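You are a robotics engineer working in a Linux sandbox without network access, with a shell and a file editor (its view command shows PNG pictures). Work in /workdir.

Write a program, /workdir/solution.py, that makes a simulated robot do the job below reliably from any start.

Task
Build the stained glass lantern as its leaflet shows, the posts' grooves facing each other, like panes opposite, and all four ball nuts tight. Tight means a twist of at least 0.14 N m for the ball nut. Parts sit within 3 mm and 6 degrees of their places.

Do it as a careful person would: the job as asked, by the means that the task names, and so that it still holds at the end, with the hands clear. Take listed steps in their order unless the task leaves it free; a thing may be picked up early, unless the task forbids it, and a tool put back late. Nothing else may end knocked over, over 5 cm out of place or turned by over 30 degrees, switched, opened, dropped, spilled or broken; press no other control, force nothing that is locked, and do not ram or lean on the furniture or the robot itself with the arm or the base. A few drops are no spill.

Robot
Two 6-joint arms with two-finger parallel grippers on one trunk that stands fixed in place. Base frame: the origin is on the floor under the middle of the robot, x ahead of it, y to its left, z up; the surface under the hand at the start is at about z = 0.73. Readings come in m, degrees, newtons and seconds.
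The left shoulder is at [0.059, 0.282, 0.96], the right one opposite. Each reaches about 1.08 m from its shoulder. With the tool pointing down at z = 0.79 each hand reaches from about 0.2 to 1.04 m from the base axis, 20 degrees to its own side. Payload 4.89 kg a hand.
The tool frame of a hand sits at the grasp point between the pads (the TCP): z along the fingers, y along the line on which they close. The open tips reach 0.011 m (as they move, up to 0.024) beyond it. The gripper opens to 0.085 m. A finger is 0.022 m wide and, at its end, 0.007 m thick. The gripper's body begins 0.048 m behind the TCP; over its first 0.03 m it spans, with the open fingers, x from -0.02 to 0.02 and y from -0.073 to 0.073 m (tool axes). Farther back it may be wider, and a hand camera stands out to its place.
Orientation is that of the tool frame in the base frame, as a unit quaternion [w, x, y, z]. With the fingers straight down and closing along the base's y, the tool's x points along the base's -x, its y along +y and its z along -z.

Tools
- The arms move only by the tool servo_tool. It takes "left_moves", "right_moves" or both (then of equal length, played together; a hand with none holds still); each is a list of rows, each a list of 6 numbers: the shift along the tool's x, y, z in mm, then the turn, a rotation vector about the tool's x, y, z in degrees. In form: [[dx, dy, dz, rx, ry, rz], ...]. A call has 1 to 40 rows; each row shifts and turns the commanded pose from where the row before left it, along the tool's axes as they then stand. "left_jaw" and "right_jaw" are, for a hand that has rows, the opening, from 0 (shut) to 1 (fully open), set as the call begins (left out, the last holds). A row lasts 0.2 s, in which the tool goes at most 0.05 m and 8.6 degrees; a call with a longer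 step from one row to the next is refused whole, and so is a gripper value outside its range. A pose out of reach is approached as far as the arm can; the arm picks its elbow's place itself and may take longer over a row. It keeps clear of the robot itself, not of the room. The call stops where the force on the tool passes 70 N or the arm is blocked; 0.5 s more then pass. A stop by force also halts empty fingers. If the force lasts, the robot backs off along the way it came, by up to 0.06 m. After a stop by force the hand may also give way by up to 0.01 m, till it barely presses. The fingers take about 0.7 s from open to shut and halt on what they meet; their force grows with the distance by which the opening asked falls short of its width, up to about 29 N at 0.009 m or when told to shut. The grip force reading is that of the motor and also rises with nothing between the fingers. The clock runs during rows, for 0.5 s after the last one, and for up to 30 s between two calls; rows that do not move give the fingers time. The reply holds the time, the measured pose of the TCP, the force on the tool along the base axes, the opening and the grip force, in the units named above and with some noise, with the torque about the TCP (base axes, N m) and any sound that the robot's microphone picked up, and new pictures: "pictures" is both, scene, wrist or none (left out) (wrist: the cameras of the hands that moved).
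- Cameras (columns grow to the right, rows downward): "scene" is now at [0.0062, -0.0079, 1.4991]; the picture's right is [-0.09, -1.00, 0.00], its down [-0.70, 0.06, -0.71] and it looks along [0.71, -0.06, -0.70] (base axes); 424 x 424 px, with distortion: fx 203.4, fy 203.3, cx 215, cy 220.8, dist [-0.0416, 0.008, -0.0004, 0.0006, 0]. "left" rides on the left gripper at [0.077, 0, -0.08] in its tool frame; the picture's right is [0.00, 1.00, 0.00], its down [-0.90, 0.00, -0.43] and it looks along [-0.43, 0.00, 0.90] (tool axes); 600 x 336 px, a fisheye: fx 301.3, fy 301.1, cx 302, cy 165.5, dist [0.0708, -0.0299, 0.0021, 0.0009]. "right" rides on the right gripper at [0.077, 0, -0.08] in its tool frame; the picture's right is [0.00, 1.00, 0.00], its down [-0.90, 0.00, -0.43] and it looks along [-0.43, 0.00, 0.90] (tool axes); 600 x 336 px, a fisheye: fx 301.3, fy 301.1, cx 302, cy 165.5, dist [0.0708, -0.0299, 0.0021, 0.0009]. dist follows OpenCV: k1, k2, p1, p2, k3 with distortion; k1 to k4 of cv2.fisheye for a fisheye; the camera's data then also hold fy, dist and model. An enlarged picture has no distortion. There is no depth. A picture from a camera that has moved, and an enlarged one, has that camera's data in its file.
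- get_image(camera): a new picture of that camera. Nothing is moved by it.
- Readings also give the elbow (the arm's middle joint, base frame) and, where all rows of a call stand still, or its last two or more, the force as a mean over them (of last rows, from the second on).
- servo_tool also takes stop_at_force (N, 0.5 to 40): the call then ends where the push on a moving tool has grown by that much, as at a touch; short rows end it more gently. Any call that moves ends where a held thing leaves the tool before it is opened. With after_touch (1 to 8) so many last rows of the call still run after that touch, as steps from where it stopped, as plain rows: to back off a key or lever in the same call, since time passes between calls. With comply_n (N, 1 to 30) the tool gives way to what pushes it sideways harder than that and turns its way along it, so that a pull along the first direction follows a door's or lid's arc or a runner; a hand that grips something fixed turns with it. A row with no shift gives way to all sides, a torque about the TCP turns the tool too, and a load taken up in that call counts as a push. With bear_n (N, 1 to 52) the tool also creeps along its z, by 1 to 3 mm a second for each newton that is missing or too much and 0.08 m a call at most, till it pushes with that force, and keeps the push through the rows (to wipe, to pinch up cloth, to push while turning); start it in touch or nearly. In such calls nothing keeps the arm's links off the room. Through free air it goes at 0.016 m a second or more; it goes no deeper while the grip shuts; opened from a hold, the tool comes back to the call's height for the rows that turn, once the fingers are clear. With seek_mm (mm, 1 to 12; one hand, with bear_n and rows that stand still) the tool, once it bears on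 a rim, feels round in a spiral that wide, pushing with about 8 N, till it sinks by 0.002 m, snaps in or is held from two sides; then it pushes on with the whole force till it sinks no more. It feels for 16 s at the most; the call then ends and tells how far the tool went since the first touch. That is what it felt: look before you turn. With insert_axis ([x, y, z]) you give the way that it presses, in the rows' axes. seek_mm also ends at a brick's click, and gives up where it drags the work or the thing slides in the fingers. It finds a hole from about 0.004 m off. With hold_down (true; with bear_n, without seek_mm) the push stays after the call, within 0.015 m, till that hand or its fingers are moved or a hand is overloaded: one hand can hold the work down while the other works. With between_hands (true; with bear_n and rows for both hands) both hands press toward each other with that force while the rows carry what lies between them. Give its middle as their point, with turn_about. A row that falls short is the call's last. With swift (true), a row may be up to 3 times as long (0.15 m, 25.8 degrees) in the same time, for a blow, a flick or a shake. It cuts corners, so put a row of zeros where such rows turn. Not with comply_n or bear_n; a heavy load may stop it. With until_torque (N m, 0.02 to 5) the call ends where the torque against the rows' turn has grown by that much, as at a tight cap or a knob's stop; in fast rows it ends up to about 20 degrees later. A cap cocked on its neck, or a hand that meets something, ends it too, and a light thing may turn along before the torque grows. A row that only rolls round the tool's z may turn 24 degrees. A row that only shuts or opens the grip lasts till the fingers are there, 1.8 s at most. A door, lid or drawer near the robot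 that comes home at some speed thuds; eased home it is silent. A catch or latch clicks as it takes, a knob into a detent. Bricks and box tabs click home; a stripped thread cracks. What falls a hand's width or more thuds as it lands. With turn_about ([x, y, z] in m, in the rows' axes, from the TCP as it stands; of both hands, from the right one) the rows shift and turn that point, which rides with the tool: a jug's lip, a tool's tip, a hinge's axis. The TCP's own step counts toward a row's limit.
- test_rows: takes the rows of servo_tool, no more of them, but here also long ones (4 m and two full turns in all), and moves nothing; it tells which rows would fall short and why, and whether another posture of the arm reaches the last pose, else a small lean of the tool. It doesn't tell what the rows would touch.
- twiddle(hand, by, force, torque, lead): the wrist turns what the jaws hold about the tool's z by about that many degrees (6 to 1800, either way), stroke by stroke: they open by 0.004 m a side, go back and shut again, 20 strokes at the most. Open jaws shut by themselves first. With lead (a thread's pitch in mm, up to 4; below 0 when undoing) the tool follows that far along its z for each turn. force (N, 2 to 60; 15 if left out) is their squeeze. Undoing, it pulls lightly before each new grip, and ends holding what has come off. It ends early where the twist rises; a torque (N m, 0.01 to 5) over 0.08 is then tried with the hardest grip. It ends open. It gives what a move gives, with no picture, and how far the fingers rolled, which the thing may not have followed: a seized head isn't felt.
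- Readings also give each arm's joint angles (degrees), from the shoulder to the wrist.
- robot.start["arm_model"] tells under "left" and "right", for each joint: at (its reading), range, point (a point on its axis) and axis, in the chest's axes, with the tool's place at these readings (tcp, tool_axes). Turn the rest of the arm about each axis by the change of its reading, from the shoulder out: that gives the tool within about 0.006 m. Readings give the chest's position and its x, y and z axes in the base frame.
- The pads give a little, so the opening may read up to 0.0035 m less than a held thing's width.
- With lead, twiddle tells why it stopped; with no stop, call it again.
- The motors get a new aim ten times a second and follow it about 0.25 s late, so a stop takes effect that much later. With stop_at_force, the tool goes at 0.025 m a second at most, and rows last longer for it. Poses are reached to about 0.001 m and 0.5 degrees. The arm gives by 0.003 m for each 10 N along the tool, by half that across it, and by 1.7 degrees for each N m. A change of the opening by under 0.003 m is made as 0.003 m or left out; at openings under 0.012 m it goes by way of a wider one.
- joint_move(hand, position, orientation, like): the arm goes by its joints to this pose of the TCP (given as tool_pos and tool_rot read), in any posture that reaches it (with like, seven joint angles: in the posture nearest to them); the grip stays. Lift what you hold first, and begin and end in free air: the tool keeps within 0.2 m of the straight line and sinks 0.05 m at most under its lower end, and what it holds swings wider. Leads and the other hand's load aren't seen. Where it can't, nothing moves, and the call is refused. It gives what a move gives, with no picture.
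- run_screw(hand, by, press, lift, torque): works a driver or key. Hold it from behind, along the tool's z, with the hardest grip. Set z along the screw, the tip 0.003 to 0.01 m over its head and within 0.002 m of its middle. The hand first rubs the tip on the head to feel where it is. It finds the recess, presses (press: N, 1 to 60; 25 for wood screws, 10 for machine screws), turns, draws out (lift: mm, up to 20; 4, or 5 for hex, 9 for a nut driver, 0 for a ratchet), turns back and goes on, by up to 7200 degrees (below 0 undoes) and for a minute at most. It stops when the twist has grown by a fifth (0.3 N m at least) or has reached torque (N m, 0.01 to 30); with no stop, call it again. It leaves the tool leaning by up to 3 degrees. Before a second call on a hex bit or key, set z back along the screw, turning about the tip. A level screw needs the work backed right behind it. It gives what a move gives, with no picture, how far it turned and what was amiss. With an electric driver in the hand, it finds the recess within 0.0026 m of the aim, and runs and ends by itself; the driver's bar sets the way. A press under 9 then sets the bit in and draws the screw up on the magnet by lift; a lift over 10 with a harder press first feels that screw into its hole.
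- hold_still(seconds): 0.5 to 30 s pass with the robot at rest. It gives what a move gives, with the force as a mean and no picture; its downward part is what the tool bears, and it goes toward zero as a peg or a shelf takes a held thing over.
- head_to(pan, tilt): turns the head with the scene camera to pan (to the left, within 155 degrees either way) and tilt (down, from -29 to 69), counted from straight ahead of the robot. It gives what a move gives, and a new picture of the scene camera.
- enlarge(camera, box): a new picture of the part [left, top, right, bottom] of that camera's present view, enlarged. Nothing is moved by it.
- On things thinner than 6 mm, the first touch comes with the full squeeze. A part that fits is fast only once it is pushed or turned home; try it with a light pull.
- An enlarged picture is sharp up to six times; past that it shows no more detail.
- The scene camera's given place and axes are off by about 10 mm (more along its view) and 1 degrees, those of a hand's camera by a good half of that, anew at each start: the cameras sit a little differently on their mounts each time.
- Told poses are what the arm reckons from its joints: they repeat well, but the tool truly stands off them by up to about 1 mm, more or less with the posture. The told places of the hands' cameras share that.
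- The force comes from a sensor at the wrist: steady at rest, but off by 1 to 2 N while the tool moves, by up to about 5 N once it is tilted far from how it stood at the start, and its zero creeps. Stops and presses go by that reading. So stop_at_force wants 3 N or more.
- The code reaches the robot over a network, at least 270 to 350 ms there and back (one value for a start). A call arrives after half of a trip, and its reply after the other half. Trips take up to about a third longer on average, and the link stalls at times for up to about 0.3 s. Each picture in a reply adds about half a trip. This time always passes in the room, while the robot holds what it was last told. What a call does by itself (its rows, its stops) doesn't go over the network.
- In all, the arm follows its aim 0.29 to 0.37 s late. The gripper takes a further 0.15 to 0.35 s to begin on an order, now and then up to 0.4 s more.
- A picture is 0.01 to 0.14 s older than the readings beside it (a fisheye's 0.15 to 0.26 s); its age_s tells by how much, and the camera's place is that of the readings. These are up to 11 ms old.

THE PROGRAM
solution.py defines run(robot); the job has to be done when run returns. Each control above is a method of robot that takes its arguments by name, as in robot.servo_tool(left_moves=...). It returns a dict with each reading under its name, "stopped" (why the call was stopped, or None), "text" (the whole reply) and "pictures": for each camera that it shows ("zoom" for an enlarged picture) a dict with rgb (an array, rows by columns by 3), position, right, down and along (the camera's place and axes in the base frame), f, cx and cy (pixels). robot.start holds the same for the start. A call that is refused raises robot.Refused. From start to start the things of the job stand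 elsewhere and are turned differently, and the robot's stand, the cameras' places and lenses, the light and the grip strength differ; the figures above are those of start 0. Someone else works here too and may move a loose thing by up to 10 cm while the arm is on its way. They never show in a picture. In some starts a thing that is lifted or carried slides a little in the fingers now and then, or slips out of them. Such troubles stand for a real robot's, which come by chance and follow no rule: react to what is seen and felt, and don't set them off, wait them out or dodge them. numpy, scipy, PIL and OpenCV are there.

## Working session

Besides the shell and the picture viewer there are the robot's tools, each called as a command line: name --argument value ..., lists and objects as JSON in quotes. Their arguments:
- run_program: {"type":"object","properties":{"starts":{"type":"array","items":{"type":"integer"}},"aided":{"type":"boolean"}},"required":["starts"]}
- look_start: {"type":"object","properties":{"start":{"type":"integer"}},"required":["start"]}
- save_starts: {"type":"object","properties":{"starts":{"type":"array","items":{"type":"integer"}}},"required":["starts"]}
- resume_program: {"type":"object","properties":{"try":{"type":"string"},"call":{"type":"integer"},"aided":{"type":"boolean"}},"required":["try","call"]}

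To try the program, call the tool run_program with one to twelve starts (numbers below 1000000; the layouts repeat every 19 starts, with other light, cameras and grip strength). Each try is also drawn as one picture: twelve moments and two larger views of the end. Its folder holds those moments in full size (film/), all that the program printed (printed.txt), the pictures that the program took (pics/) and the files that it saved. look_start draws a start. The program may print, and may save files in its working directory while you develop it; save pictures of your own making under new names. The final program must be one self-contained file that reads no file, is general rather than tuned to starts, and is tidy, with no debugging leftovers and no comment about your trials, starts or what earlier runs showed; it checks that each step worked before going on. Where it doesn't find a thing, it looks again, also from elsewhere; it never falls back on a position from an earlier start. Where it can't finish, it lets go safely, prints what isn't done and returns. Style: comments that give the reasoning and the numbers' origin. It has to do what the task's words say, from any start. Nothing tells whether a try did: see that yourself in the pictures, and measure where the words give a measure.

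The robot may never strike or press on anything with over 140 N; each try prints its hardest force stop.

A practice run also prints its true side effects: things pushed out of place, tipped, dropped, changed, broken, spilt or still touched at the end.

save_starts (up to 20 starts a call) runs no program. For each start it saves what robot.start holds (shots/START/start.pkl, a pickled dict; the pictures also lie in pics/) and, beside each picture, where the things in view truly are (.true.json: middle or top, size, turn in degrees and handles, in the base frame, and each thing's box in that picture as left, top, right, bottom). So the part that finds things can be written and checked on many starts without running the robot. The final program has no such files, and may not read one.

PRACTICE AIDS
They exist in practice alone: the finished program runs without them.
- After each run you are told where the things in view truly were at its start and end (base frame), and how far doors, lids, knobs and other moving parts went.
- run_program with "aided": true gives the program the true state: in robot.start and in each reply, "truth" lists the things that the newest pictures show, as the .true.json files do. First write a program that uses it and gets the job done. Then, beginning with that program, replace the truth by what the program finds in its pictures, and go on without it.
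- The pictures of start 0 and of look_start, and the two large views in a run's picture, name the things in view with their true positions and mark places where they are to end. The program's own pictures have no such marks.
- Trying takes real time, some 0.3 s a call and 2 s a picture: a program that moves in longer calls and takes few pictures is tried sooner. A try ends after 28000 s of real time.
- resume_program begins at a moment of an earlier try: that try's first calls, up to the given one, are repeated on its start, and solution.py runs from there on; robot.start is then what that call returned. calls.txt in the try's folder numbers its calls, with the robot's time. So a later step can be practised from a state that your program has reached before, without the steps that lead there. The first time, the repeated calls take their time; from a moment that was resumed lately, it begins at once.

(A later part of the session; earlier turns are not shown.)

View /tmp/a.png

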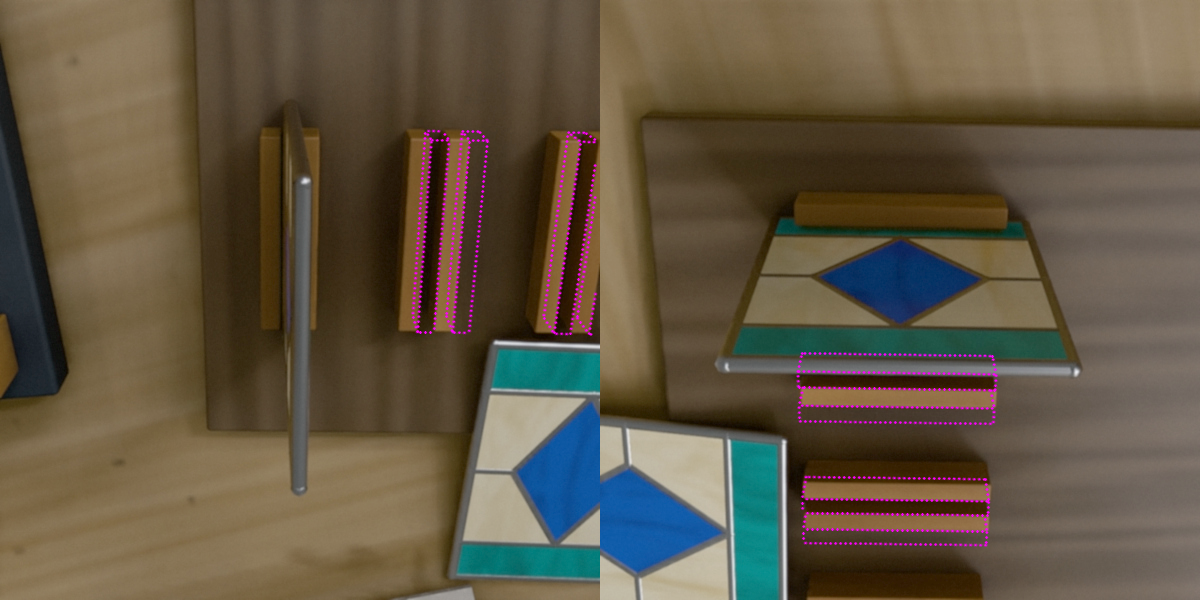

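```bash
cd /workdir; wc -l src/*.py dev/hook.py dev/t7.py; ls runs | tail -20; cat dev/t7.py; cat dev/hook.py
```

```text
   154 src/a_geom.py
    93 src/b_parts.py
   145 src/c_vision.py
   110 src/d_arm.py
   211 src/e_hand.py
   167 src/f_survey.py
   327 src/g_kinds.py
   229 src/h_scene.py
   245 src/i_handling.py
   399 src/j_job.py
    19 src/k_run.py
   135 dev/hook.py
    40 dev/t7.py
  2274 total
018_start33
018_start35
019_start38
019_start39
019_start40
019_start41
019_start42
019_start44
019_start46
019_start48
019_start52
019_start54
020_start42
020_start46
020_start58
020_start59
020_start62
020_start63
020_start64
020_start66

_run = run
def finish(b):
    try:
        if b.dish.seat is None: b.make_ready()
        for parts in ([b.dish],[b.light],b.posts,b.panes,[b.frame],b.nuts,[b.roof]): b.build_in([p for p in parts if p.seat is None])
        print('done')
    except Trouble as t: log('END',t); print(t)
    b.empty_hand(); b.active.park()
def run(robot):
    install(); install2(); S = int(os.getcwd().split('_start')[-1])
    s0 = Bench.survey
    def survey(b): s0(b); save_state(b, 'survey')
    Bench.survey = survey
    b0 = Builder.build_in
    def build_in(b, parts):
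        if S in EXPERIMENTS: EXPERIMENTS[S](b, parts)
        b0(b, parts)
    Builder.build_in = build_in
    _run(Counted(robot))
def lay_pane(k):
    def f(b, parts):
        if parts is b.panes:
            for p in b.panes: b.locate(b.use(b.left), p)
            log('EXPERIMENT lay pane', b.bring_out(b.left, b.panes[k]))
    return f
def drop(kind, k, share, up=0):
    """lets the k-th of a kind fall at a share of its way to the lantern"""
    def f(b, parts):
        if parts[0].type == kind:
            l0, done = b.line_up, []
            def line_up(hand, part):
                if part is parts[k] and not done:
                    done.append(1); seat = b.choose_seat(hand, part); poses = hand.route(b.over(part, seat, hover(part, seat)))
                    hand.play(poses[:max(int(len(poses) * share), 1)]); log('EXPERIMENT drop', pp(hand.pose @ part.held))
                    hand.rest(opening=part.width + 12); hand.rest(opening=0); raise Lost('dropped for a test')
                return l0(hand, part)
            b.line_up = line_up
    return f
EXPERIMENTS = {58: lay_pane(3), 59: lay_pane(0), 62: drop('pane', 1, 0.55), 63: drop('pane', 0, 0.3), 64: drop('pane', 3, 0.7), 66: drop('pane', 2, 0.05)}


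# ================================================================ development only
import pickle, os, time as _time, sys
np.set_printoptions(precision=2, suppress=True, linewidth=170)
_N = [0]; _LOG = []
def log(*a):
    with open('log.txt', 'a') as f: print(*a, file=f)
def overlay(pic, shape):
    im = (255 * (pic.rgb[..., ::-1] / 255.) ** 0.75).astype(np.uint8).copy()
    uv = edge_points(pic, (shape + pic.cover()).placed(inv(pic.camera)), 5)[3]
    for u, v in uv: cv2.circle(im, (int(round(u * 8)), int(round(v * 8))), 6, (255, 0, 255), -1, cv2.LINE_AA, 3)
    return im
def show(tag, pictures, shape):
    os.makedirs('ov', exist_ok=True)
    for p in pictures:
        cv2.imwrite('ov/%03d_%s.jpg' % (_N[0], tag.replace(' ', '')), overlay(p, shape), [cv2.IMWRITE_JPEG_QUALITY, 88]); _N[0] += 1
def pp(T): return '%s yaw %.2f tilt %.2f' % (at(T), yaw_of(T), tilt_of(T))
class HandStub:
    def __init__(s, h): s.mount, s.wood, s.side, s.table = h.mount, h.wood, h.side, h.table
def _getstate(p):
    d = dict(p.__dict__); d.pop('logs'); d['rgb'] = cv2.imencode('.jpg', p.rgb, [cv2.IMWRITE_JPEG_QUALITY, 98, cv2.IMWRITE_JPEG_SAMPLING_FACTOR, cv2.IMWRITE_JPEG_SAMPLING_FACTOR_444])[1]; d['hand'] = HandStub(p.hand); return d
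def _setstate(p, d):
    p.plain = False; p.__dict__.update(d); p.rgb = cv2.imdecode(p.rgb, 1); p.logs = np.log(cv2.GaussianBlur(p.rgb.astype(np.float32), (0, 0), 0.8) + 25)
def freeze(o):
    """plain data, so that it can be loaded outside of this module"""
    if isinstance(o, Picture): d = _getstate(o); d['hand'] = d['hand'].__dict__; d['own'] = o.own.__dict__; return ('Picture', d)
    if isinstance(o, Shape): return ('Shape', o.__dict__)
    if isinstance(o, Part): return ('Part', {k: v for k, v in o.__dict__.items() if k != 'kind'})
    if isinstance(o, (list, tuple)): return ('list', [freeze(x) for x in o])
    return ('raw', o)
def thaw(t):
    k, d = t
    if k == 'Picture':
        p = Picture.__new__(Picture); h = HandStub.__new__(HandStub); h.__dict__.update(d['hand']); _setstate(p, dict(d, hand=h, own=Shape(**d['own']) if 'own' in d else finger_cover(d['opening']))); return p
    if k == 'Shape': return Shape(**d)
    if k == 'Part': p = Part(d['type'], d['name']); p.__dict__.update(d); return p
    return [thaw(x) for x in d] if k == 'list' else d
def dump(tag, *things):
    os.makedirs('data', exist_ok=True); _LOG.append(tag)
    pickle.dump(freeze(things), open('data/%03d_%s.pkl' % (len(_LOG), tag.replace(' ', '')), 'wb'))
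def _wrap_measure(name):
    f = globals()[name]
    def g(part, pictures, others, *room):
        dump('m_' + part.name, part, pictures, others, *[r.things for r in room]); t = _time.time()
        T, q = f(part, pictures, others, *room)
        log('measure', part.name, pp(T), 'q %.2f' % q, 'moved', at(T) - at(part.pose), '%.1fs' % (_time.time() - t)); show(part.name, pictures, part.kind.shape.placed(T))
        return T, q
    globals()[name] = g
def install():
    for n in ('measure_small', 'measure_post', 'measure_pane'): _wrap_measure(n)
    f0 = fit
    def g(pictures, scene, spread, reaches, start=None, spacing=5):
        x, q = f0(pictures, scene, spread, reaches, start, spacing)
        if len(spread) >= 12: log('calib', x, q); dump('calib', pictures, _B[0].base.pose)
        return x, q
    globals()['fit'] = g
    sp0 = Bench.spot
    def spot(self, part, view):
        r = sp0(self, part, view)
        if part.astray:
            log(' spot', part.name, r and pp(part.pose)); dump('spot_' + part.name, part, view.pictures, view.xs, view.ys, view.free)
            os.makedirs('ov', exist_ok=True)
            for p, fr in zip(view.pictures, view.free):
                im = overlay(p, part.kind.shape.placed(part.pose)) if r else p.rgb[..., ::-1].copy(); im[fr == 0] //= 2
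                cv2.imwrite('ov/%03d_spot.jpg' % _N[0], im); _N[0] += 1
        return r
    Bench.spot = spot
    s0 = Bench.scan
    def scan(self, *a):
        P = s0(self, *a); dump('scan', P); return P
    Bench.scan = scan
    i0 = Bench.__init__
    def init(self, robot): i0(self, robot); _B.append(self)
    Bench.__init__ = init
_B = []
def F(h): return 'F %s T %s open %.1f %s' % (h.force, h.torque * 1000, h.opening, h.stopped or '')
def install2():
    f0 = follow
    def g(part, picture, guess, spread, axes=None, others=None):
        T, q = f0(part, picture, guess, spread, axes, others)
        if axes is None:
            log(' follow', part.name, 'q %.2f' % q, at(T) - at(guess), rotvec(T @ inv(guess))); show('f_' + part.name, [picture], part.kind.shape.placed(T))
            dump('f_' + part.name, part, picture, guess, others)
        return T, q
    globals()['follow'] = g
    m0 = measure_held
    def mh(part, picture):
        dump('h_' + part.name, part, picture)
        H, q = m0(part, picture)
        log(' held', part.name, 'q %.2f' % q, at(H) - at(part.held), rotvec(H @ inv(part.held)), 'open %.1f' % picture.hand.opening); show('h_' + part.name, [picture], part.kind.shape.placed(picture.tool @ H))
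        return H, q
    globals()['measure_held'] = mh
    p0 = fit_pose
    def fp(pictures, shape, guess, *a, **k):
        T, q = p0(pictures, shape, guess, *a, **k)
        if _B and guess is _B[0].base.pose:
            log(' lantern', 'q %.2f' % q, at(T) - at(guess), rotvec(T @ inv(guess))); show('lantern', pictures, shape.placed(T)); dump('lantern', pictures, shape, guess)
        return T, q
    globals()['fit_pose'] = fp
    def trace(cls, name, fmt):
        f = getattr(cls, name)
        def g(self, *a, **k):
            try: r = f(self, *a, **k)
            except Trouble as t: log('!!', name, t); raise
            log(' ' + name, '#%d' % _C[0], fmt(self, r, *a)); return r
        setattr(cls, name, g)
    def off(b, h, p, s): D = inv(b.base.pose @ s) @ h.pose @ p.held; return '%s %s %s' % (at(D), rotvec(D), F(h))
    trace(Builder, 'sink', lambda b, r, h, p, s, z, *a: ('to %.1f ' % z + off(b, h, p, s)).split('stopped')[0] + ('' if r else 'STOP'))
    trace(Builder, 'aim', lambda b, r, h, p, s: off(b, h, p, s))
    trace(Handler, 'close_on', lambda b, r, h, p, G: '%s tool %s held %s %s' % (p.name, pp(h.pose), at(p.held) - at(inv(G.pose)), F(h)))
    trace(Handler, 'shove', lambda b, r, h, p: '%s %s %s' % (r, pp(p.pose), F(h)))
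    trace(Handler, 'lower', lambda b, r, h, p, T: '%s tool %s' % (pp(p.pose), pp(T)))
_C = [0]
class Counted:
    def __init__(s, r): s.r = r; s.start = r.start; s.Refused = r.Refused
    def __getattr__(s, n):
        f = getattr(s.r, n)
        def g(**k): _C[0] += 1; return f(**k)
        return g
def save_state(b, tag):
    os.makedirs('state', exist_ok=True)
    st = dict(calls=_C[0], things=b.room.things, active=b.active.side, parts=[freeze(p) for p in b.parts], pictures=freeze(b.overview.pictures),
              hands={h.side: {k: getattr(h, k) for k in ('mount', 'wood', 'table', 'slips', 'waiting', 'lens')} for h in (b.left, b.right)})
    pickle.dump(st, open('state/%s.pkl' % tag.replace(' ', ''), 'wb')); log('== state', tag, 'call', _C[0])
def load_state(cls, robot, path):
    st = pickle.load(open(path, 'rb')); s0 = pickle.load(open('/workdir/shots/%d/start.pkl' % (int(path.split('_start')[1].split('/')[0]) % 19), 'rb'))
    now = robot.start; robot.start = dict(s0, **{k: v for k, v in now.items() if k != 'pictures'}); b = cls(robot); _C[0] = st['calls']
    b.room.things, b.room.lists, b.active = st['things'], {}, getattr(b, st['active'])
    for p, f in zip(b.parts, st['parts']): p.__dict__.update(f[1])
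    for h in (b.left, b.right): h.__dict__.update(st['hands'][h.side]); h.waiting = h.__dict__.get('parked', h.waiting)
    P = thaw(st['pictures'])
    for p in P: p.hand = getattr(b, p.hand.side)
    b.overview = Overview(P); W = b.room.things['walls']; b.back = W[0][0][0, 3] - W[0][1][0] + 3; b.side = W[1][0][1, 3] + W[1][1][1] - 3
    return b
```

```bash
cd /workdir; cat src/i_handling.py
```

```text
# ---------------------------------------------------------------- taking parts and setting them down

TOUCH = 4.0             # N: a push that the wrist sensor tells from its own 1 to 2 N of error
EMPTY = np.zeros((0, 4))


class Handler(Bench):

    def fingers_room(self, hand, part, T, grasp):
        """The gap round a hand that shuts on a part at the tool pose T, or opens and leaves it.
        It is taken a little way back, as the finger tips are meant to come close to what lies under them."""
        gaps = [hand.clearance(T @ shift(z=-min(grasp.spare, 4)), grasp.width, (part.name,), EMPTY)]
        for back in (min(grasp.spare, 4), 20, 45):
            if gaps[-1] > 0:
                gaps.append(hand.clearance(T @ shift(z=-back), part.kind.wide(grasp.width), (part.name,), EMPTY))
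        return min(gaps)

    def choose_grasp(self, hand, part, grasps):
        """The best of these grasps, or None. Room of up to 4 mm counts most, then a short way."""
        scored = []
        for grasp in grasps:
            T, wide = part.pose @ grasp.pose, part.kind.wide(grasp.width)
            gap = self.fingers_room(hand, part, T, grasp)
            if gap > 1.5 and hand.clearance(shift(z=40) @ T, grasp.width, (part.name,)) > 1.5:
                beside = hand.clearance(T, wide, (part.name, 'table', 'tray', 'rack'))
                tried = sum(norm(at(T) - at(M)) < 12 and abs(T[:3, 1] @ M[:3, 1]) > 0.992 for M in part.missed)
                scored.append((grasp.cost + 12 * tried - 2 * min(gap, 4) - 0.3 * min(beside, 12) + hand.effort(T) / 25,
                               len(scored), grasp))
        for _, _, grasp in sorted(scored)[:8]:
            if hand.route(part.pose @ grasp.pose @ shift(z=-45), part.kind.wide(grasp.width)):
                return grasp
        return None

    def close_on(self, hand, part, grasp):
        """Goes to a part, sees that it is still there, and shuts the fingers on it."""
        wide = part.kind.wide(grasp.width)
        hand.travel(part.pose @ grasp.pose @ shift(z=-45), wide, 3)
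        picture = hand.picture_of(part.outline(margin=6))
        T, quality = follow(part, picture, part.pose, (1, 1, 0.3, 0.3, 0.3, 0.7), others=self.around(part))
        if quality < 0.4:
            raise Trouble(f'the {part.name} is no longer where it was')
        goal = T @ grasp.pose
        hand.line(goal @ shift(z=-24), 10, rest=2, stop_at_force=8)
        if not hand.stopped:
            hand.settle(goal @ shift(z=-24), (0, 0, 20), 0.4, 5)
            hand.line(hand.pose @ shift(z=(inv(hand.pose) @ goal)[2, 3]), 1.5, rest=2, stop_at_force=TOUCH)
        short = (inv(hand.pose) @ goal)[2, 3]
        log(' short', '%.1f' % short, grasp[1:], hand.stopped is not None)
        part.missed.append(goal)
        if hand.stopped and short > grasp.spare:
            hand.line(hand.pose @ shift(z=short - 45), 10)
            raise Trouble(f'the fingers met something at the {part.name}')
        if hand.stopped or short > 0.8:
            hand.line(hand.pose @ shift(z=-0.7 if hand.stopped else short - 0.3), rest=1)
        hand.rest(opening=0)
        # The pads give, so the opening reads up to 3.5 mm short.
        if not -4.5 < hand.opening - grasp.width < 2.5:
            hand.rest(opening=wide)
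            hand.line(hand.pose @ shift(z=-45), 15)
            raise Trouble(f'the fingers missed the {part.name}')
        miss = at(inv(hand.pose) @ goal)
        part.held = part.taken = shift(miss[0], 0, miss[2]) @ inv(grasp.pose)
        part.width, part.missed = grasp.width, []

    def centre(self, hand, part):
        """Takes a standing nut again a quarter turn on. Each pinch pushes it onto the fingers' midline,
        so after two its place between them is known better than from any picture."""
        first, wide = hand.pose, part.kind.wide(part.width)
        for turn in (90, -90):
            if all(hand.clearance(first @ shift(z=-2) @ spin(Z, turn * k), wide, (part.name,)) > 0.5 for k in np.linspace(0, 1, 7)):
                hand.rest(opening=wide)
                hand.line(first @ spin(Z, turn), turn=8.5, rest=2)
                hand.rest(opening=0)
                drift = at(inv(hand.pose) @ first)
                part.held = part.taken = pose((drift[0], 0, drift[2] + part.held[2, 3]), part.held)
                return

    def take(self, hand, part, grasp):
        self.close_on(hand, part, grasp)
        if part.type == 'nut' and tilt_of(hand.pose @ part.held) < 2 and tilt_of(hand.pose) > 178:
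            self.centre(hand, part)
        self.room.remove(part.name)
        hand.carry(part)
        hand.move((0, 0, 40), 5, rest=2)
        for _ in range(4):          # from within the lantern it has to come straight up all the way
            if self.room.gaps(moved_balls(hand.pose, hand.load)).min() < 1:
                hand.move((0, 0, 30), 5, rest=2)
        self.check_held(hand, part)

    def check_held(self, hand, part):
        """Measures how the part sits in the fingers now. A poor picture changes nothing."""
        if hand.opening < max(part.width - 5.5, 2):
            raise Lost('the fingers are empty')
        hand.carry()
        held, quality = measure_held(part, hand.picture_of(part.outline(hand.pose @ part.held, 6)))
        part.held = held if quality > 0.35 else part.held
        hand.carry(part)

    def let_go(self, hand, part):
        part.pose, part.held = hand.pose @ part.held, None
        hand.carry()
        hand.rest(opening=part.kind.wide(part.width))

    def free_spots(self, hand, radius):
        """Places on the bare table that both hands reach with ease; roomy ones near this hand first."""
        view = self.overview
        bare = cv2.medianBlur((view.layer('bare', 0)[0] > 0.5).astype(np.uint8), 7)
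        room = cv2.distanceTransform(bare, cv2.DIST_L2, 5)[::12, ::12].ravel() * view.step
        spots = np.c_[view.grid[::12, ::12].reshape(-1, 2), np.full(len(room), hand.table)]
        room = np.minimum(room + 15, self.room.gaps(np.c_[spots + 8 * Z, np.zeros(len(room))], ('table',))) - radius
        open_air = self.room.gaps(np.c_[spots + 200 * Z, np.zeros(len(room))], ('table',))
        reach = np.array([np.linalg.norm((spots - h.arm.foot)[:, :2], axis=1) for h in (hand, hand.other)])
        cost = (np.linalg.norm(spots - at(hand.pose), axis=1) / 10 - np.minimum(room, 60) - np.minimum(open_air, 250) / 2
                + np.maximum(reach[1] - 740, 0) / 4)
        apart = np.min([np.linalg.norm((spots - at(h.parking))[:, :2], axis=1) for h in (hand, hand.other)], axis=0)
        return [spots[k] for k in np.argsort(cost + np.maximum(280 - apart, 0)) if room[k] > 25 and 340 < reach[0, k] < 740]

    def set_down(self, hand, part):
        """Sets the held part on a free place of the table, upright if the grasp lets it.
        If there is none, it goes back to where it was taken; a pane that is held by its faces, into its slot."""
        grasp = part.grasp()
        for tilt, landing in landings(part.kind, grasp) if part.width != PANE_T else ():
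            landing = shift(*-apply(landing, part.kind.middle) * [1, 1, 0]) @ landing
            for spot in self.free_spots(hand, np.linalg.norm(part.outline(landing)[:, :2], axis=1).max())[:60:3]:
                poses = [flat(spot, yaw) @ landing @ grasp.pose for yaw in range(0, 360, 20)]
                poses = [T for T in poses if self.fingers_room(hand, part, T, grasp) > 3
                         and hand.clearance(shift(z=25) @ T) > 15 and hand.arm.allowed(hand.arm.joints(T), 8)]
                for T in sorted(poses, key=hand.effort)[:3]:
                    if hand.route(shift(z=25) @ T):
                        self.lower(hand, part, T)
                        return self.note_landing(hand, part, tilt)
        home = part.slot if part.width == PANE_T else part.pose
        self.lower(hand, part, home @ grasp.pose)
        self.lay(part, home)

    def lower(self, hand, part, T):
        """Takes the held part to the tool pose T, the last millimetres by feel, and lets go."""
        hand.travel(shift(z=25) @ T)
        if not hand.move((0, 0, -20), 3, stop_at_force=TOUCH):
            hand.move((0, 0, -8), 0.5, stop_at_force=3)
        self.let_go(hand, part)
        hand.line(hand.pose @ shift(z=-45), 10)

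    def note_landing(self, hand, part, tilt):
        if tilt <= part.kind.rocks:
            part.pose = pose((*apply(part.pose, part.kind.middle)[:2], hand.table), levelled(part.pose, part.kind, Z))
        part.astray = True
        self.lay(part, part.pose)

    def bring_out(self, hand, part):
        """Takes a part in any way that it can be taken and sets it down in the open; says whether it could."""
        for _ in range(1 + (part.type == 'post' and tilt_of(part.pose) > 45)):
            grasps = []
            for grasp in leaning_grasps(part):
                tilt, T = next(landings(part.kind, grasp), (None, None))
                if tilt is not None and (part.type != 'pane' or grasp.width > PANE_T):
                    cost = tilt / 7 + 15 * (tilt > part.kind.rocks) + max(135 - tilt_of(T @ grasp.pose), 0) / 10
                    grasps.append(grasp._replace(cost=grasp.cost + cost))
            grasp = self.choose_grasp(hand, part, grasps)
            if grasp:
                self.take(hand, part, grasp)
                self.set_down(hand, part)
                return True
            if part.type == 'post':         # its two ends are alike
                part.pose = part.pose @ shift(z=POST_H) @ spin(unit((1, 1, 0)), 180)
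        return False

    def meeting_pose(self, giver, pane):
        """A pose in the air in which the giver can hold out a pane and the other hand has most room to take it."""
        taker, grasp, options = giver.other, pane.grasp(), []
        for place in ((460, 0, 1000), (560, 0, 1020)):
            for T in (pose(place, rot(Z * yaw) @ rot(X * tilt)) for yaw in range(0, 360, 30) for tilt in (-45, -25, 25, 45)):
                if giver.clearance(T @ grasp.pose) > 20:
                    giver.stand_by(T @ grasp.pose)
                    room = max(min(taker.clearance(T @ g.pose @ shift(z=-back)) for back in (0, 45)) for g in pane.kind.grasps)
                    own_side = (T @ grasp.pose)[1, 2] * giver.arm.sign       # so that it can leave again
                    options += [(tilt_of(T) / 5 - min(room, 70) - 20 * min(own_side, 0.5), len(options), T)] * int(room > 5)
        for _, _, T in sorted(options):
            if giver.route(T @ grasp.pose):
                return T
        raise Trouble(f'the hands have no place to pass the {pane.name} on')

    def giving_grasps(self, pane):
        """Grasps by a pane's edges that keep the gripper below its middle and the camera below its top."""
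        return [g._replace(cost=g.cost + abs(g.pose[2, 3] - PANE_H / 2) / 10) for g in leaning_grasps(pane)
                if g.width == PANE_W and (apply(g.pose, [(0, 0, 0), -100 * Z, at(MOUNT)])[:, 2] < (60, 60, PANE_H)).all()]

    def hand_over(self, giver, pane):
        """Picks a lying pane up by its edges, and has the other hand take it by its faces; says whether it could."""
        taker = giver.other
        grasp = self.choose_grasp(self.use(giver), pane, self.giving_grasps(pane))
        if grasp is None:
            return False
        self.take(giver, pane, grasp)
        giver.travel(self.meeting_pose(giver, pane) @ pane.grasp().pose, rest=3)
        self.check_held(giver, pane)
        giver.stand_by()
        home, pane.pose = pane.pose, giver.pose @ pane.held
        try:
            grasp = self.choose_grasp(taker, pane, pane.kind.grasps)
            if grasp is None:
                raise Trouble(f'the {taker.side} hand cannot get at the {pane.name}')
            self.close_on(taker, pane, grasp)
        except Trouble:
            pane.pose = home
            taker.park()
            raise
        pane.pose, self.active = pane.slot, taker
        giver.carry()
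        giver.rest(opening=85)
        giver.line(giver.pose @ shift(z=-60), 10)
        giver.stand_by()
        taker.stand_by()
        giver.park()
        self.check_held(taker, pane)
        return True

    def shove(self, hand, part):
        """Pushes a low part that the fingers cannot get round toward the open with their shut tips; says whether it could."""
        middle, body = apply(part.pose, part.kind.middle), apply(part.pose, part.kind.shape.vertices)
        balls = moved_balls(part.pose, part.kind.balls * [1, 1, 1, 0.7])
        options = []
        for angle in range(0, 360, 15):
            way = rot(Z * angle) @ X
            gaps = [self.room.gaps(moved_balls(shift(*way * far + 2 * Z), balls), ('table', part.name)).min() for far in range(0, 46, 9)]
            if min(gaps) < min(gaps[0], 3) - 1:
                continue
            for tips in (body[:, 2].min() + 2, middle[2] + 2, body[:, 2].max() - 4):
                for yaw in range(0, 360, 90):
                    behind = ((middle - body) @ way).max() + (9 if yaw % 180 else 13) + 3
                    start = hand_pose((*(middle - behind * way)[:2], tips + tip_z(0)), angle + yaw)
                    if all(hand.clearance(shift(*way * far + up * Z) @ start, 0, (part.name,)) > 1.5
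                           for far, up in ((0, 0), (0, 30), (15, 0), (30, 0), (48, 0), (48, 30))):
                        options.append((hand.effort(start) / 10 + abs(tips - middle[2]) - min(gaps[-1], 40), len(options), start, way))
        for _, _, start, way in sorted(options)[:8]:
            if hand.route(shift(z=30) @ start):
                hand.travel(shift(z=30) @ start, 0, 4)
                if not hand.line(start, 3, stop_at_force=TOUCH):
                    hand.move(48 * way, 4, rest=1, stop_at_force=2 * TOUCH)
                hand.move(30 * Z - 3 * way)
                self.lay(part, shift(*way * max((at(hand.pose) - at(start)) @ way, 0)) @ part.pose)
                part.astray = True
                return True
        return False
```

```bash
cd /workdir; cat src/j_job.py src/k_run.py
```

```text
# ---------------------------------------------------------------- building the lantern

TIGHT = 0.2             # N m: the 0.14 that the task asks for, and a margin for the sensor


def turns(seat, step):
    return [seat @ spin(Z, yaw) for yaw in range(0, 360, step)]


def corner(k, z):
    """The k-th rod, turned so that +x and +y point to its two neighbours."""
    return spin(Z, 90 * k) @ shift(-ROD_AT, -ROD_AT, z)


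# For each kind: its seats in the frame of the base; how far over its seat it meets what guides it; and the
# step by which to feel for the mouth of those guides, which is about the play that it has in them.
Fitting = namedtuple('Fitting', 'seats entry feel')
FITTINGS = {
    'dish': Fitting(turns(shift(z=PLATE), 15), RING, 0.6),
    'light': Fitting(turns(shift(z=PLATE + 2.2), 15), 9.1, 1.0),
    'post': Fitting([corner(k, PLATE) for k in range(4)], ROD_TOP - PLATE, 1.5),
    'pane': Fitting([T for k in range(4) for T in turns(spin(Z, 90 * k) @ shift(0, -ROD_AT, PLATE), 180)], POST_H, 0.9),
    'frame': Fitting(turns(shift(z=FRAME_Z), 90), ROD_TOP - FRAME_Z, 1.0),
    'nut': Fitting([T for k in range(4) for T in turns(corner(k, NUT_Z), 20)], ROD_TOP - NUT_Z, 0.9),
    'roof': Fitting(turns(shift(z=NUT_Z - ROOF_PLUG), 90), ROOF_PLUG, 1.0),
}


def release_height(part):
    """How far over its seat a part is let go: the dish's rim keeps the fingers from following the light all the way."""
    return 2.5 if part.type == 'light' else 0


def hover(part, seat):
    """The height over its seat at which a part is clear of the rods and nuts."""
    return (NUT_Z + 25 if part.type == 'roof' else ROD_TOP) - seat[2, 3] + 14


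class Builder(Handler):

    def seats(self, part):
        """The seats that are still free for a part. A pane goes opposite its like, and beside the others."""
        built = [p for p in self.parts if p.type == part.type and p.seat is not None]
        seats = [T for T in FITTINGS[part.type].seats if all(norm(at(T) - at(p.seat)) > 20 for p in built)]
        if part.type == 'pane' and built:
            # Tulip panes are mostly yellow and red, diamond panes white and blue.
            tulips = sorted(self.panes, key=lambda p: np.nanmean(p.colours[..., 1]))[2:]
            like = (part in tulips) == (built[0] in tulips)
            seats = [T for T in seats if (abs(T[:3, 0] @ built[0].seat[:3, 0]) > 0.5) == like]
        return seats

    def seat_room(self, hand, part, seat, grasp):
        """The gap round the hand on the way from over the rods down to a seat."""
        T = self.base.pose @ seat @ grasp.pose
        gap = hand.clearance(shift(z=hover(part, seat)) @ T, grasp.width, (part.name,), EMPTY)
        return gap if gap < 0 else min(gap, self.fingers_room(hand, part, shift(z=release_height(part)) @ T, grasp))

    def fits(self, hand, part, grasp):
        return any(self.seat_room(hand, part, seat, grasp) > 1.5 for seat in self.seats(part))

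    def choose_seat(self, hand, part):
        grasp = part.grasp()
        scored = []
        for seat in self.seats(part):
            gap, T = self.seat_room(hand, part, seat, grasp), self.base.pose @ seat @ grasp.pose
            if gap > 0.5:
                beside = hand.clearance(shift(z=15) @ T, part.kind.wide(part.width), (), EMPTY)
                scored.append((hand.effort(T) / 25 - min(gap, 4) - 0.3 * min(beside, 14), len(scored), seat))
        if not scored:
            raise Trouble(f'the {part.name} cannot be brought to its place as it is held')
        return min(scored)[2]

    def fetch(self, hand, part):
        """Gets a part into the hand in a way that lets it be built in; from an awkward place by way of a free one."""
        for _ in range(5):
            far = [0 if part.pose is None else norm((at(part.pose) - h.arm.foot)[:2]) for h in (hand, hand.other)]
            if far[0] > max(far[1], 880):
                self.fetch_for(hand, part)
            self.locate(self.use(hand), part)
            grasps = part.kind.grasps if tilt_of(part.pose) < 45 else []
            grasp = self.choose_grasp(hand, part, [g for g in grasps if self.fits(hand, part, g)])
            if grasp:
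                return self.take(hand, part, grasp)
            if part.type == 'pane' and not grasps and self.hand_over(hand.other, part):
                return
            if not self.bring_out(self.use(hand), part) and not self.shove(hand, part):
                self.fetch_for(hand, part)
        raise Trouble(f'the {part.name} does not come to lie well')

    def fetch_for(self, hand, part):
        """Has the other hand bring a part to where this one can take it."""
        self.locate(self.use(hand.other), part)
        if not self.bring_out(hand.other, part) and not self.shove(hand.other, part):
            raise Trouble(f'neither hand can get at the {part.name}')

    def see_lantern(self, hand):
        """Measures the lantern from where the hand is; says whether it is about where it was."""
        picture = hand.picture_of(self.base.outline(), 1.15)
        T, quality = fit_pose([picture], self.lantern(), self.base.pose, (2, 2, 1, 0.15, 0.15, 1), (24, 12, 6, 3),
                              others=self.around(self.base))
        if quality > 0.5:
            self.lay(self.base, T)
        return quality > 0.5

    def over(self, part, seat, height):
        """The tool pose that puts the held part at a height over its seat."""
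        return self.base.pose @ shift(z=height) @ seat @ inv(part.held)

    def height(self, hand, part, seat):
        return (inv(self.base.pose @ seat) @ hand.pose @ part.held)[2, 3]

    def line_up(self, hand, part):
        """Brings the held part over a free seat, and returns that."""
        for _ in range(3):
            seat = self.choose_seat(hand, part)
            hand.travel(self.over(part, seat, hover(part, seat)), rest=3)
            if self.see_lantern(hand):
                return seat
            self.locate(hand, self.base)
        raise Trouble('the lantern is not where it was seen')

    def aim(self, hand, part, seat):
        """Lowers the held part to just over the mouth of its guides. Part and lantern are measured
        from the same pose of the hand, so what the arm and the camera's mount are off by cancels out."""
        self.check_held(hand, part)
        loose = part.type == 'nut' and (abs(part.held[0, 3]) > 4.5 or part.held[2, 3] > tip_z(part.width) + 8.5)
        if loose or self.seat_room(hand, part, seat, part.grasp()) < 0:
            raise Trouble(f'the {part.name} has slid too far in the fingers')
        poses = between(hand.pose, self.over(part, seat, hover(part, seat)), 10, 4)
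        if hand.play(poses + between(poses[-1], self.over(part, seat, FITTINGS[part.type].entry + 7), 8, 4)):
            raise Trouble(f'the {part.name} met something over the lantern')
        hand.rest()
        if part.width != PANE_T:        # so near its groove, a pane's end does not stand out
            self.check_held(hand, part)
        self.see_lantern(hand)

    def withdraw(self, hand, part, seat):
        """Draws the part straight up out of its guides, with less force than would lift the lantern."""
        way = hover(part, seat) - self.height(hand, part, seat)
        hand.move(self.base.pose[:3, 2] * max(way, 0), 4, rest=2, stop_at_force=8)

    def sink(self, hand, part, seat, height, step, force=TOUCH):
        """Lowers the part to a height over its seat; says whether it got there without a push.
        The tool strays by half a degree, so every 20 mm the part's foot is set back on its line and its lean
        is taken out. The line yields to a push from the side by what the arm gives, 0.15 mm a newton."""
        up, line, calm = self.base.pose[:3, 2], at(hand.pose @ part.held), hand.force
        for _ in range(10):
            way, foot = self.height(hand, part, seat) - height, at(hand.pose @ part.held)
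            if way < 0.7:
                break
            push = (hand.force - calm) * [1, 1, 0]
            line = line + 0.15 * push * (norm(push) > 1.2)
            aside = np.cross(up, np.cross(line + 0.15 * push - foot, up))
            lean = rotvec(self.over(part, seat, 0) @ inv(hand.pose))
            goal = pose(foot + 0.7 * aside - min(way, 20) * up, rot(0.7 * lean * (norm(lean) > 0.25))) @ shift(*-foot) @ hand.pose
            if hand.line(goal, step, rest=1, stop_at_force=force) or norm(hand.force - calm) > force + 1:
                return False
        return True

    def probe(self, hand, part, seat, n, top, bottom):
        """The n-th try at the mouth of the guides, on widening rings round the place that the pictures gave.
        The arm stops a third of a second late, so it is slow wherever the part may meet an edge."""
        aside = shift(*rot(Z * 137.5 * n) @ X * FITTINGS[part.type].feel * ((n > 0) + (n > 6)))
        hand.settle(aside @ self.over(part, seat, top), at(part.held), 0.25)
        return self.sink(hand, part, seat, bottom, 0.5)

    def enter(self, hand, part, seat):
        """Feels the part into its guides: it is in when it gets well below their rim."""
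        entry = FITTINGS[part.type].entry
        end, rim = release_height(part), entry - 1
        for n in range(19):
            free = self.probe(hand, part, seat, n, max(rim, entry) + 2.5, max(entry - 6, end or -3))
            height = self.height(hand, part, seat)
            if free or height < rim - np.clip(entry / 3 - 0.2, 0.7, 3) - (n > 0):
                return
            rim = max(rim, height)
            hand.move((0, 0, max(rim, entry) + 2 - height), 2, rest=1)
            if n % 3 == 2:          # the bumps may have turned it in the fingers
                self.withdraw(hand, part, seat)
                self.aim(hand, part, seat)
        raise Trouble(f'the {part.name} does not go in')

    def touch_rod(self, hand, part, seat):
        """Sets a nut's underside on the rod's end, beside its mouth. The pictures leave open how far off the nut is
        along their line of sight. The height of this touch tells that, and with it where the nut is sideways."""
        entry = FITTINGS['nut'].entry
        hand.move(hand.pose[:3, 1] * 5.5, rest=1)
        if self.sink(hand, part, seat, entry - 6, 0.5):
            raise Trouble(f'the {part.name} does not meet the rod')
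        sight = at(part.held) - at(hand.mount)
        log(' touch', '%.2f' % (self.height(hand, part, seat) - entry), at(part.held))
        part.held = shift(*sight / sight[2] * (self.height(hand, part, seat) - entry)) @ part.held
        hand.move((0, 0, 2.5), 2, rest=2)

    def start_nut(self, hand, part, seat):
        """Sets a nut on its rod. It stops 4 mm in, where its thread begins; on the rod's chamfer, 2 mm in at the most."""
        for first in (1, 5, 9, 13):
            self.touch_rod(hand, part, seat)
            rim, calm = FITTINGS['nut'].entry, hand.force
            for n in (0, *range(first, first + 4)):
                if self.probe(hand, part, seat, n, rim + 2.5, 1):
                    break
                depth = rim - self.height(hand, part, seat)
                if depth > 2.8:
                    return
                rim -= min(depth, 0)
                hand.move((0, 0, max(depth, 0) + 2), 2, rest=3)
                if hand.force[2] < calm[2] - 1.5:       # it pulls, so the thread has caught it after all
                    hand.move((0, 0, -max(depth, 0) - 2), 2)
                    return
            self.withdraw(hand, part, seat)
            self.aim(hand, part, seat)
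        raise Trouble(f'the {part.name} does not go onto its rod')

    def push_home(self, hand, part, seat):
        """Pushes harder where the part binds, but not while it pushes sideways: 6 N up there tip the lantern."""
        end, calm = release_height(part), hand.force
        for force in (6, 9, 13, 17):
            if self.sink(hand, part, seat, end + 5, 2.5, force):
                self.sink(hand, part, seat, end or -4, 0.5)
            if self.height(hand, part, seat) < end + 3:
                return
            if norm((hand.force - calm)[:2]) > 4:
                break
        raise Trouble(f'the {part.name} sticks on its way down')

    def screw_down(self, hand, part):
        """Turns a nut till the wrist feels it tight, and says whether it does. The thread is an M6, with a lead of 1 mm."""
        part.pose, part.held = hand.pose @ part.held, None
        hand.carry()
        for _ in range(5):
            hand.read(self.robot.twiddle(hand=hand.side, by=1080, force=15, torque=TIGHT, lead=1.0))
            log(' twiddle', '%.1f %d' % (hand.pose[2, 3], hand.arm.joints(hand.pose)[5]), [l for l in hand.text.split('\n') if not l.startswith(('left_', 'right_', 'chest', 'head', 'time'))])
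            if 'torque asked for' in (hand.stopped or ''):
                return True
            if hand.opening < 5:
                break
        return False

    def sits(self, hand, part, seat):
        """Whether the pictures show the part in this seat: first from where the hand is, then from two sides."""
        for attempt in range(3):
            if attempt:
                hand.look(apply(self.base.pose @ seat, part.kind.middle), 260, hand.yaw() + 90, 12, hand.opening)
            if not self.see_lantern(hand):
                continue
            T = self.base.pose @ seat
            found, quality = follow(part, hand.picture_of(part.outline(T, 8)), T, (0.7, 0.7, 1.5, 1, 1, 1.5),
                                    others=self.lantern().placed(self.base.pose))
            log(' sits', part.name, 'q %.2f' % quality, at(inv(T) @ found), rotvec(inv(T) @ found))
            if quality > 0.5 and norm((at(found) - at(T)) * [1, 1, 0.6]) < 3 and tilt_of(inv(T) @ found) < 4:
                return True
        return False

    def insert(self, hand, part):
        """Puts the held part into a seat, and lets go."""
        seat, home = self.line_up(hand, part), True
        try:
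            self.aim(hand, part, seat)
            (self.start_nut if part.type == 'nut' else self.enter)(hand, part, seat)
            if FITTINGS[part.type].entry > 10:
                self.push_home(hand, part, seat)
        except Lost:                # it may well have fallen into its seat
            if part.type == 'nut':
                raise
        except Trouble:
            self.withdraw(hand, part, seat)
            raise
        if part.type == 'nut':
            home = self.screw_down(hand, part)
            hand.rest(opening=part.kind.wide(part.width))
        else:
            self.let_go(hand, part)
        hand.move((0, 0, 45), 8, rest=2)
        if not home or not self.sits(hand, part, seat):
            self.lay(part, self.base.pose @ seat)
            raise Trouble(f'the {part.name} is not in its seat')
        part.seat = seat
        self.lay(part, self.base.pose @ seat)

    def empty_hand(self):
        """Sets down whatever is still held."""
        hand = self.active
        for part in [p for p in self.parts if p.held is not None]:
            try:
                if hand.opening > max(part.width - 5.5, 2):
                    return self.set_down(hand, part)
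            except Lost:
                pass
            home = part.pose
            self.let_go(hand, part)
            hand.move((0, 0, 45))
            part.astray = part.lost = True
            if norm((at(part.pose) - at(home))[:2]) < 20:       # it may have dropped straight back
                self.lay(part, home)
                part.lost = False

    def leave(self):
        """Takes the hand away. What it could not set down anywhere, it lets go of just over the table."""
        hand = self.active
        for part in [p for p in self.parts if p.held is not None]:
            hand.move((0, 0, hand.table - lowest(hand.pose, hand.load)), 5, stop_at_force=TOUCH)
            self.let_go(hand, part)
            hand.move((0, 0, 60))
        hand.park()

    def attempt(self, part):
        """One try at building a part in."""
        self.empty_hand()
        for pane in self.panes if part.type == 'pane' else ():
            if pane.colours is None:
                self.locate(self.use(self.left), pane)
        hands = (self.left, self.right) if part.type in ('post', 'pane') else (self.right, self.left)
        for hand in hands:
            if any(self.fits(hand, part, grasp) for grasp in part.kind.grasps):
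                self.fetch(hand, part)
                return self.insert(hand, part)
        raise Trouble(f'neither hand has room at the place of the {part.name}')

    def build_in(self, parts):
        """Builds in like parts. One that has failed twice waits for the others, which may be in its way."""
        failures = {part: 0 for part in parts}
        while failures:
            part = min(failures, key=lambda p: failures[p] // 2)
            if failures[part] == 7:
                raise Trouble(f'the {part.name} could not be built in')
            try:
                log('#####', part.name)
                self.attempt(part)
                del failures[part]
                save_state(self, part.name)
            except Trouble as trouble:
                print(f'{part.name}: {trouble}')
                log('TROUBLE', part.name, trouble, pp(self.active.pose))
                failures[part] += 1

    # ---- the base

    def in_reach(self, T):
        """Whether the lantern can be built with its base at T: the left hand, on whose side the panes stand, reaches
        all their seats, one hand or the other each rod, and a hand's camera can swing round each nut."""
        def reaches(hand, part, seat):
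            return any(hand.arm.allowed(hand.arm.joints(T @ shift(z=hover(part, seat)) @ seat @ grasp.pose), 6)
                       for grasp in part.kind.grasps)
        swing = np.array([(*apply(corner(k, NUT_Z + 117) @ spin(Z, yaw), 85 * X), 25) for k in range(4) for yaw in range(0, 360, 30)])
        return (all(reaches(self.left, self.panes[0], seat) for seat in FITTINGS['pane'].seats)
                and all(any(reaches(h, self.posts[0], seat) for h in (self.left, self.right)) for seat in FITTINGS['post'].seats)
                and self.room.gaps(moved_balls(T, swing)).min() > 5)

    def clear_site(self, parts):
        """Sets those of these parts in the open that lie within a hand's width of the base."""
        for part in parts:
            if part.pose is not None and np.abs(apply(inv(self.base.pose), at(part.pose))[:2]).max() < 66 + 110:
                try:
                    self.locate(self.use(self.right), part)
                    self.bring_out(self.right, part)
                except Trouble as trouble:
                    print(f'{part.name}: {trouble}')
                    self.empty_hand()

    def slide_base(self):
        """Slides the base toward the robot: as little as will do, on a free way."""
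        base = self.base
        hand = self.use(min((self.left, self.right), key=lambda h: norm(at(base.pose) - h.arm.foot)))
        self.locate(hand, base)

        def gap(way):
            return self.room.gaps(moved_balls(shift(*way) @ base.pose, base.kind.balls), ('table', base.name)).min()
        ways = [rot(Z * angle) @ X * -far for far in range(10, 150, 5) for angle in sorted(range(-70, 71, 10), key=abs)]
        way = next((w for w in ways if self.in_reach(shift(*w - 8 * unit(w)) @ base.pose)
                    and all(gap(w * k) > min(gap(w * 0) - 1, 15) for k in (0.25, 0.5, 0.75, 1))), None)
        if way is None:
            return self.clear_site([p for p in (self.dish, self.light, self.roof, *self.nuts) if p.pose[0, 3] < base.pose[0, 3]])
        # Drawn by the rod that leads, it does not swing round.
        grasp = self.choose_grasp(hand, base, [g._replace(cost=-(base.pose[:3, :3] @ at(g.pose)) @ unit(way) / 5)
                                               for g in base.kind.grasps])
        if grasp is None:
            raise Trouble('the hand cannot get at a rod')
        self.close_on(hand, base, grasp)
        hand.move(way, 3, rest=2, stop_at_force=20)
        log(' slid', way, F(hand))
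        self.let_go(hand, base)
        self.lay(base, base.pose)
        hand.move((0, 0, 60), 8)
        self.locate(hand, base)

    def make_ready(self):
        """Brings the base within reach, and the nuts away from it: once the lantern stands, it hides them and bars the hand."""
        self.clear_site(self.nuts)
        for _ in range(5):
            if self.in_reach(self.base.pose):
                return
            try:
                self.slide_base()
            except Trouble as trouble:
                print(f'base: {trouble}')
        if not self.in_reach(self.base.pose):
            raise Trouble('the base cannot be brought within reach')


def run(robot):
    builder = Builder(robot)
    try:
        builder.survey()
        builder.make_ready()
        # The leaflet's order.
        for parts in ([builder.dish], [builder.light], builder.posts, builder.panes, [builder.frame], builder.nuts, [builder.roof]):
            builder.build_in(parts)
    except (Trouble, robot.Refused) as trouble:
        print(f'Stopped: {trouble}.')
    for step in (builder.empty_hand, builder.leave):
        try:
            step()
        except (Trouble, robot.Refused) as trouble:
            print(f'While leaving: {trouble}.')
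    missing = [part.name for part in builder.parts[1:] if part.seat is None]
    print('Not built in: ' + ', '.join(missing) + '.' if missing else 'The lantern is built, and all four nuts are tight.')
```

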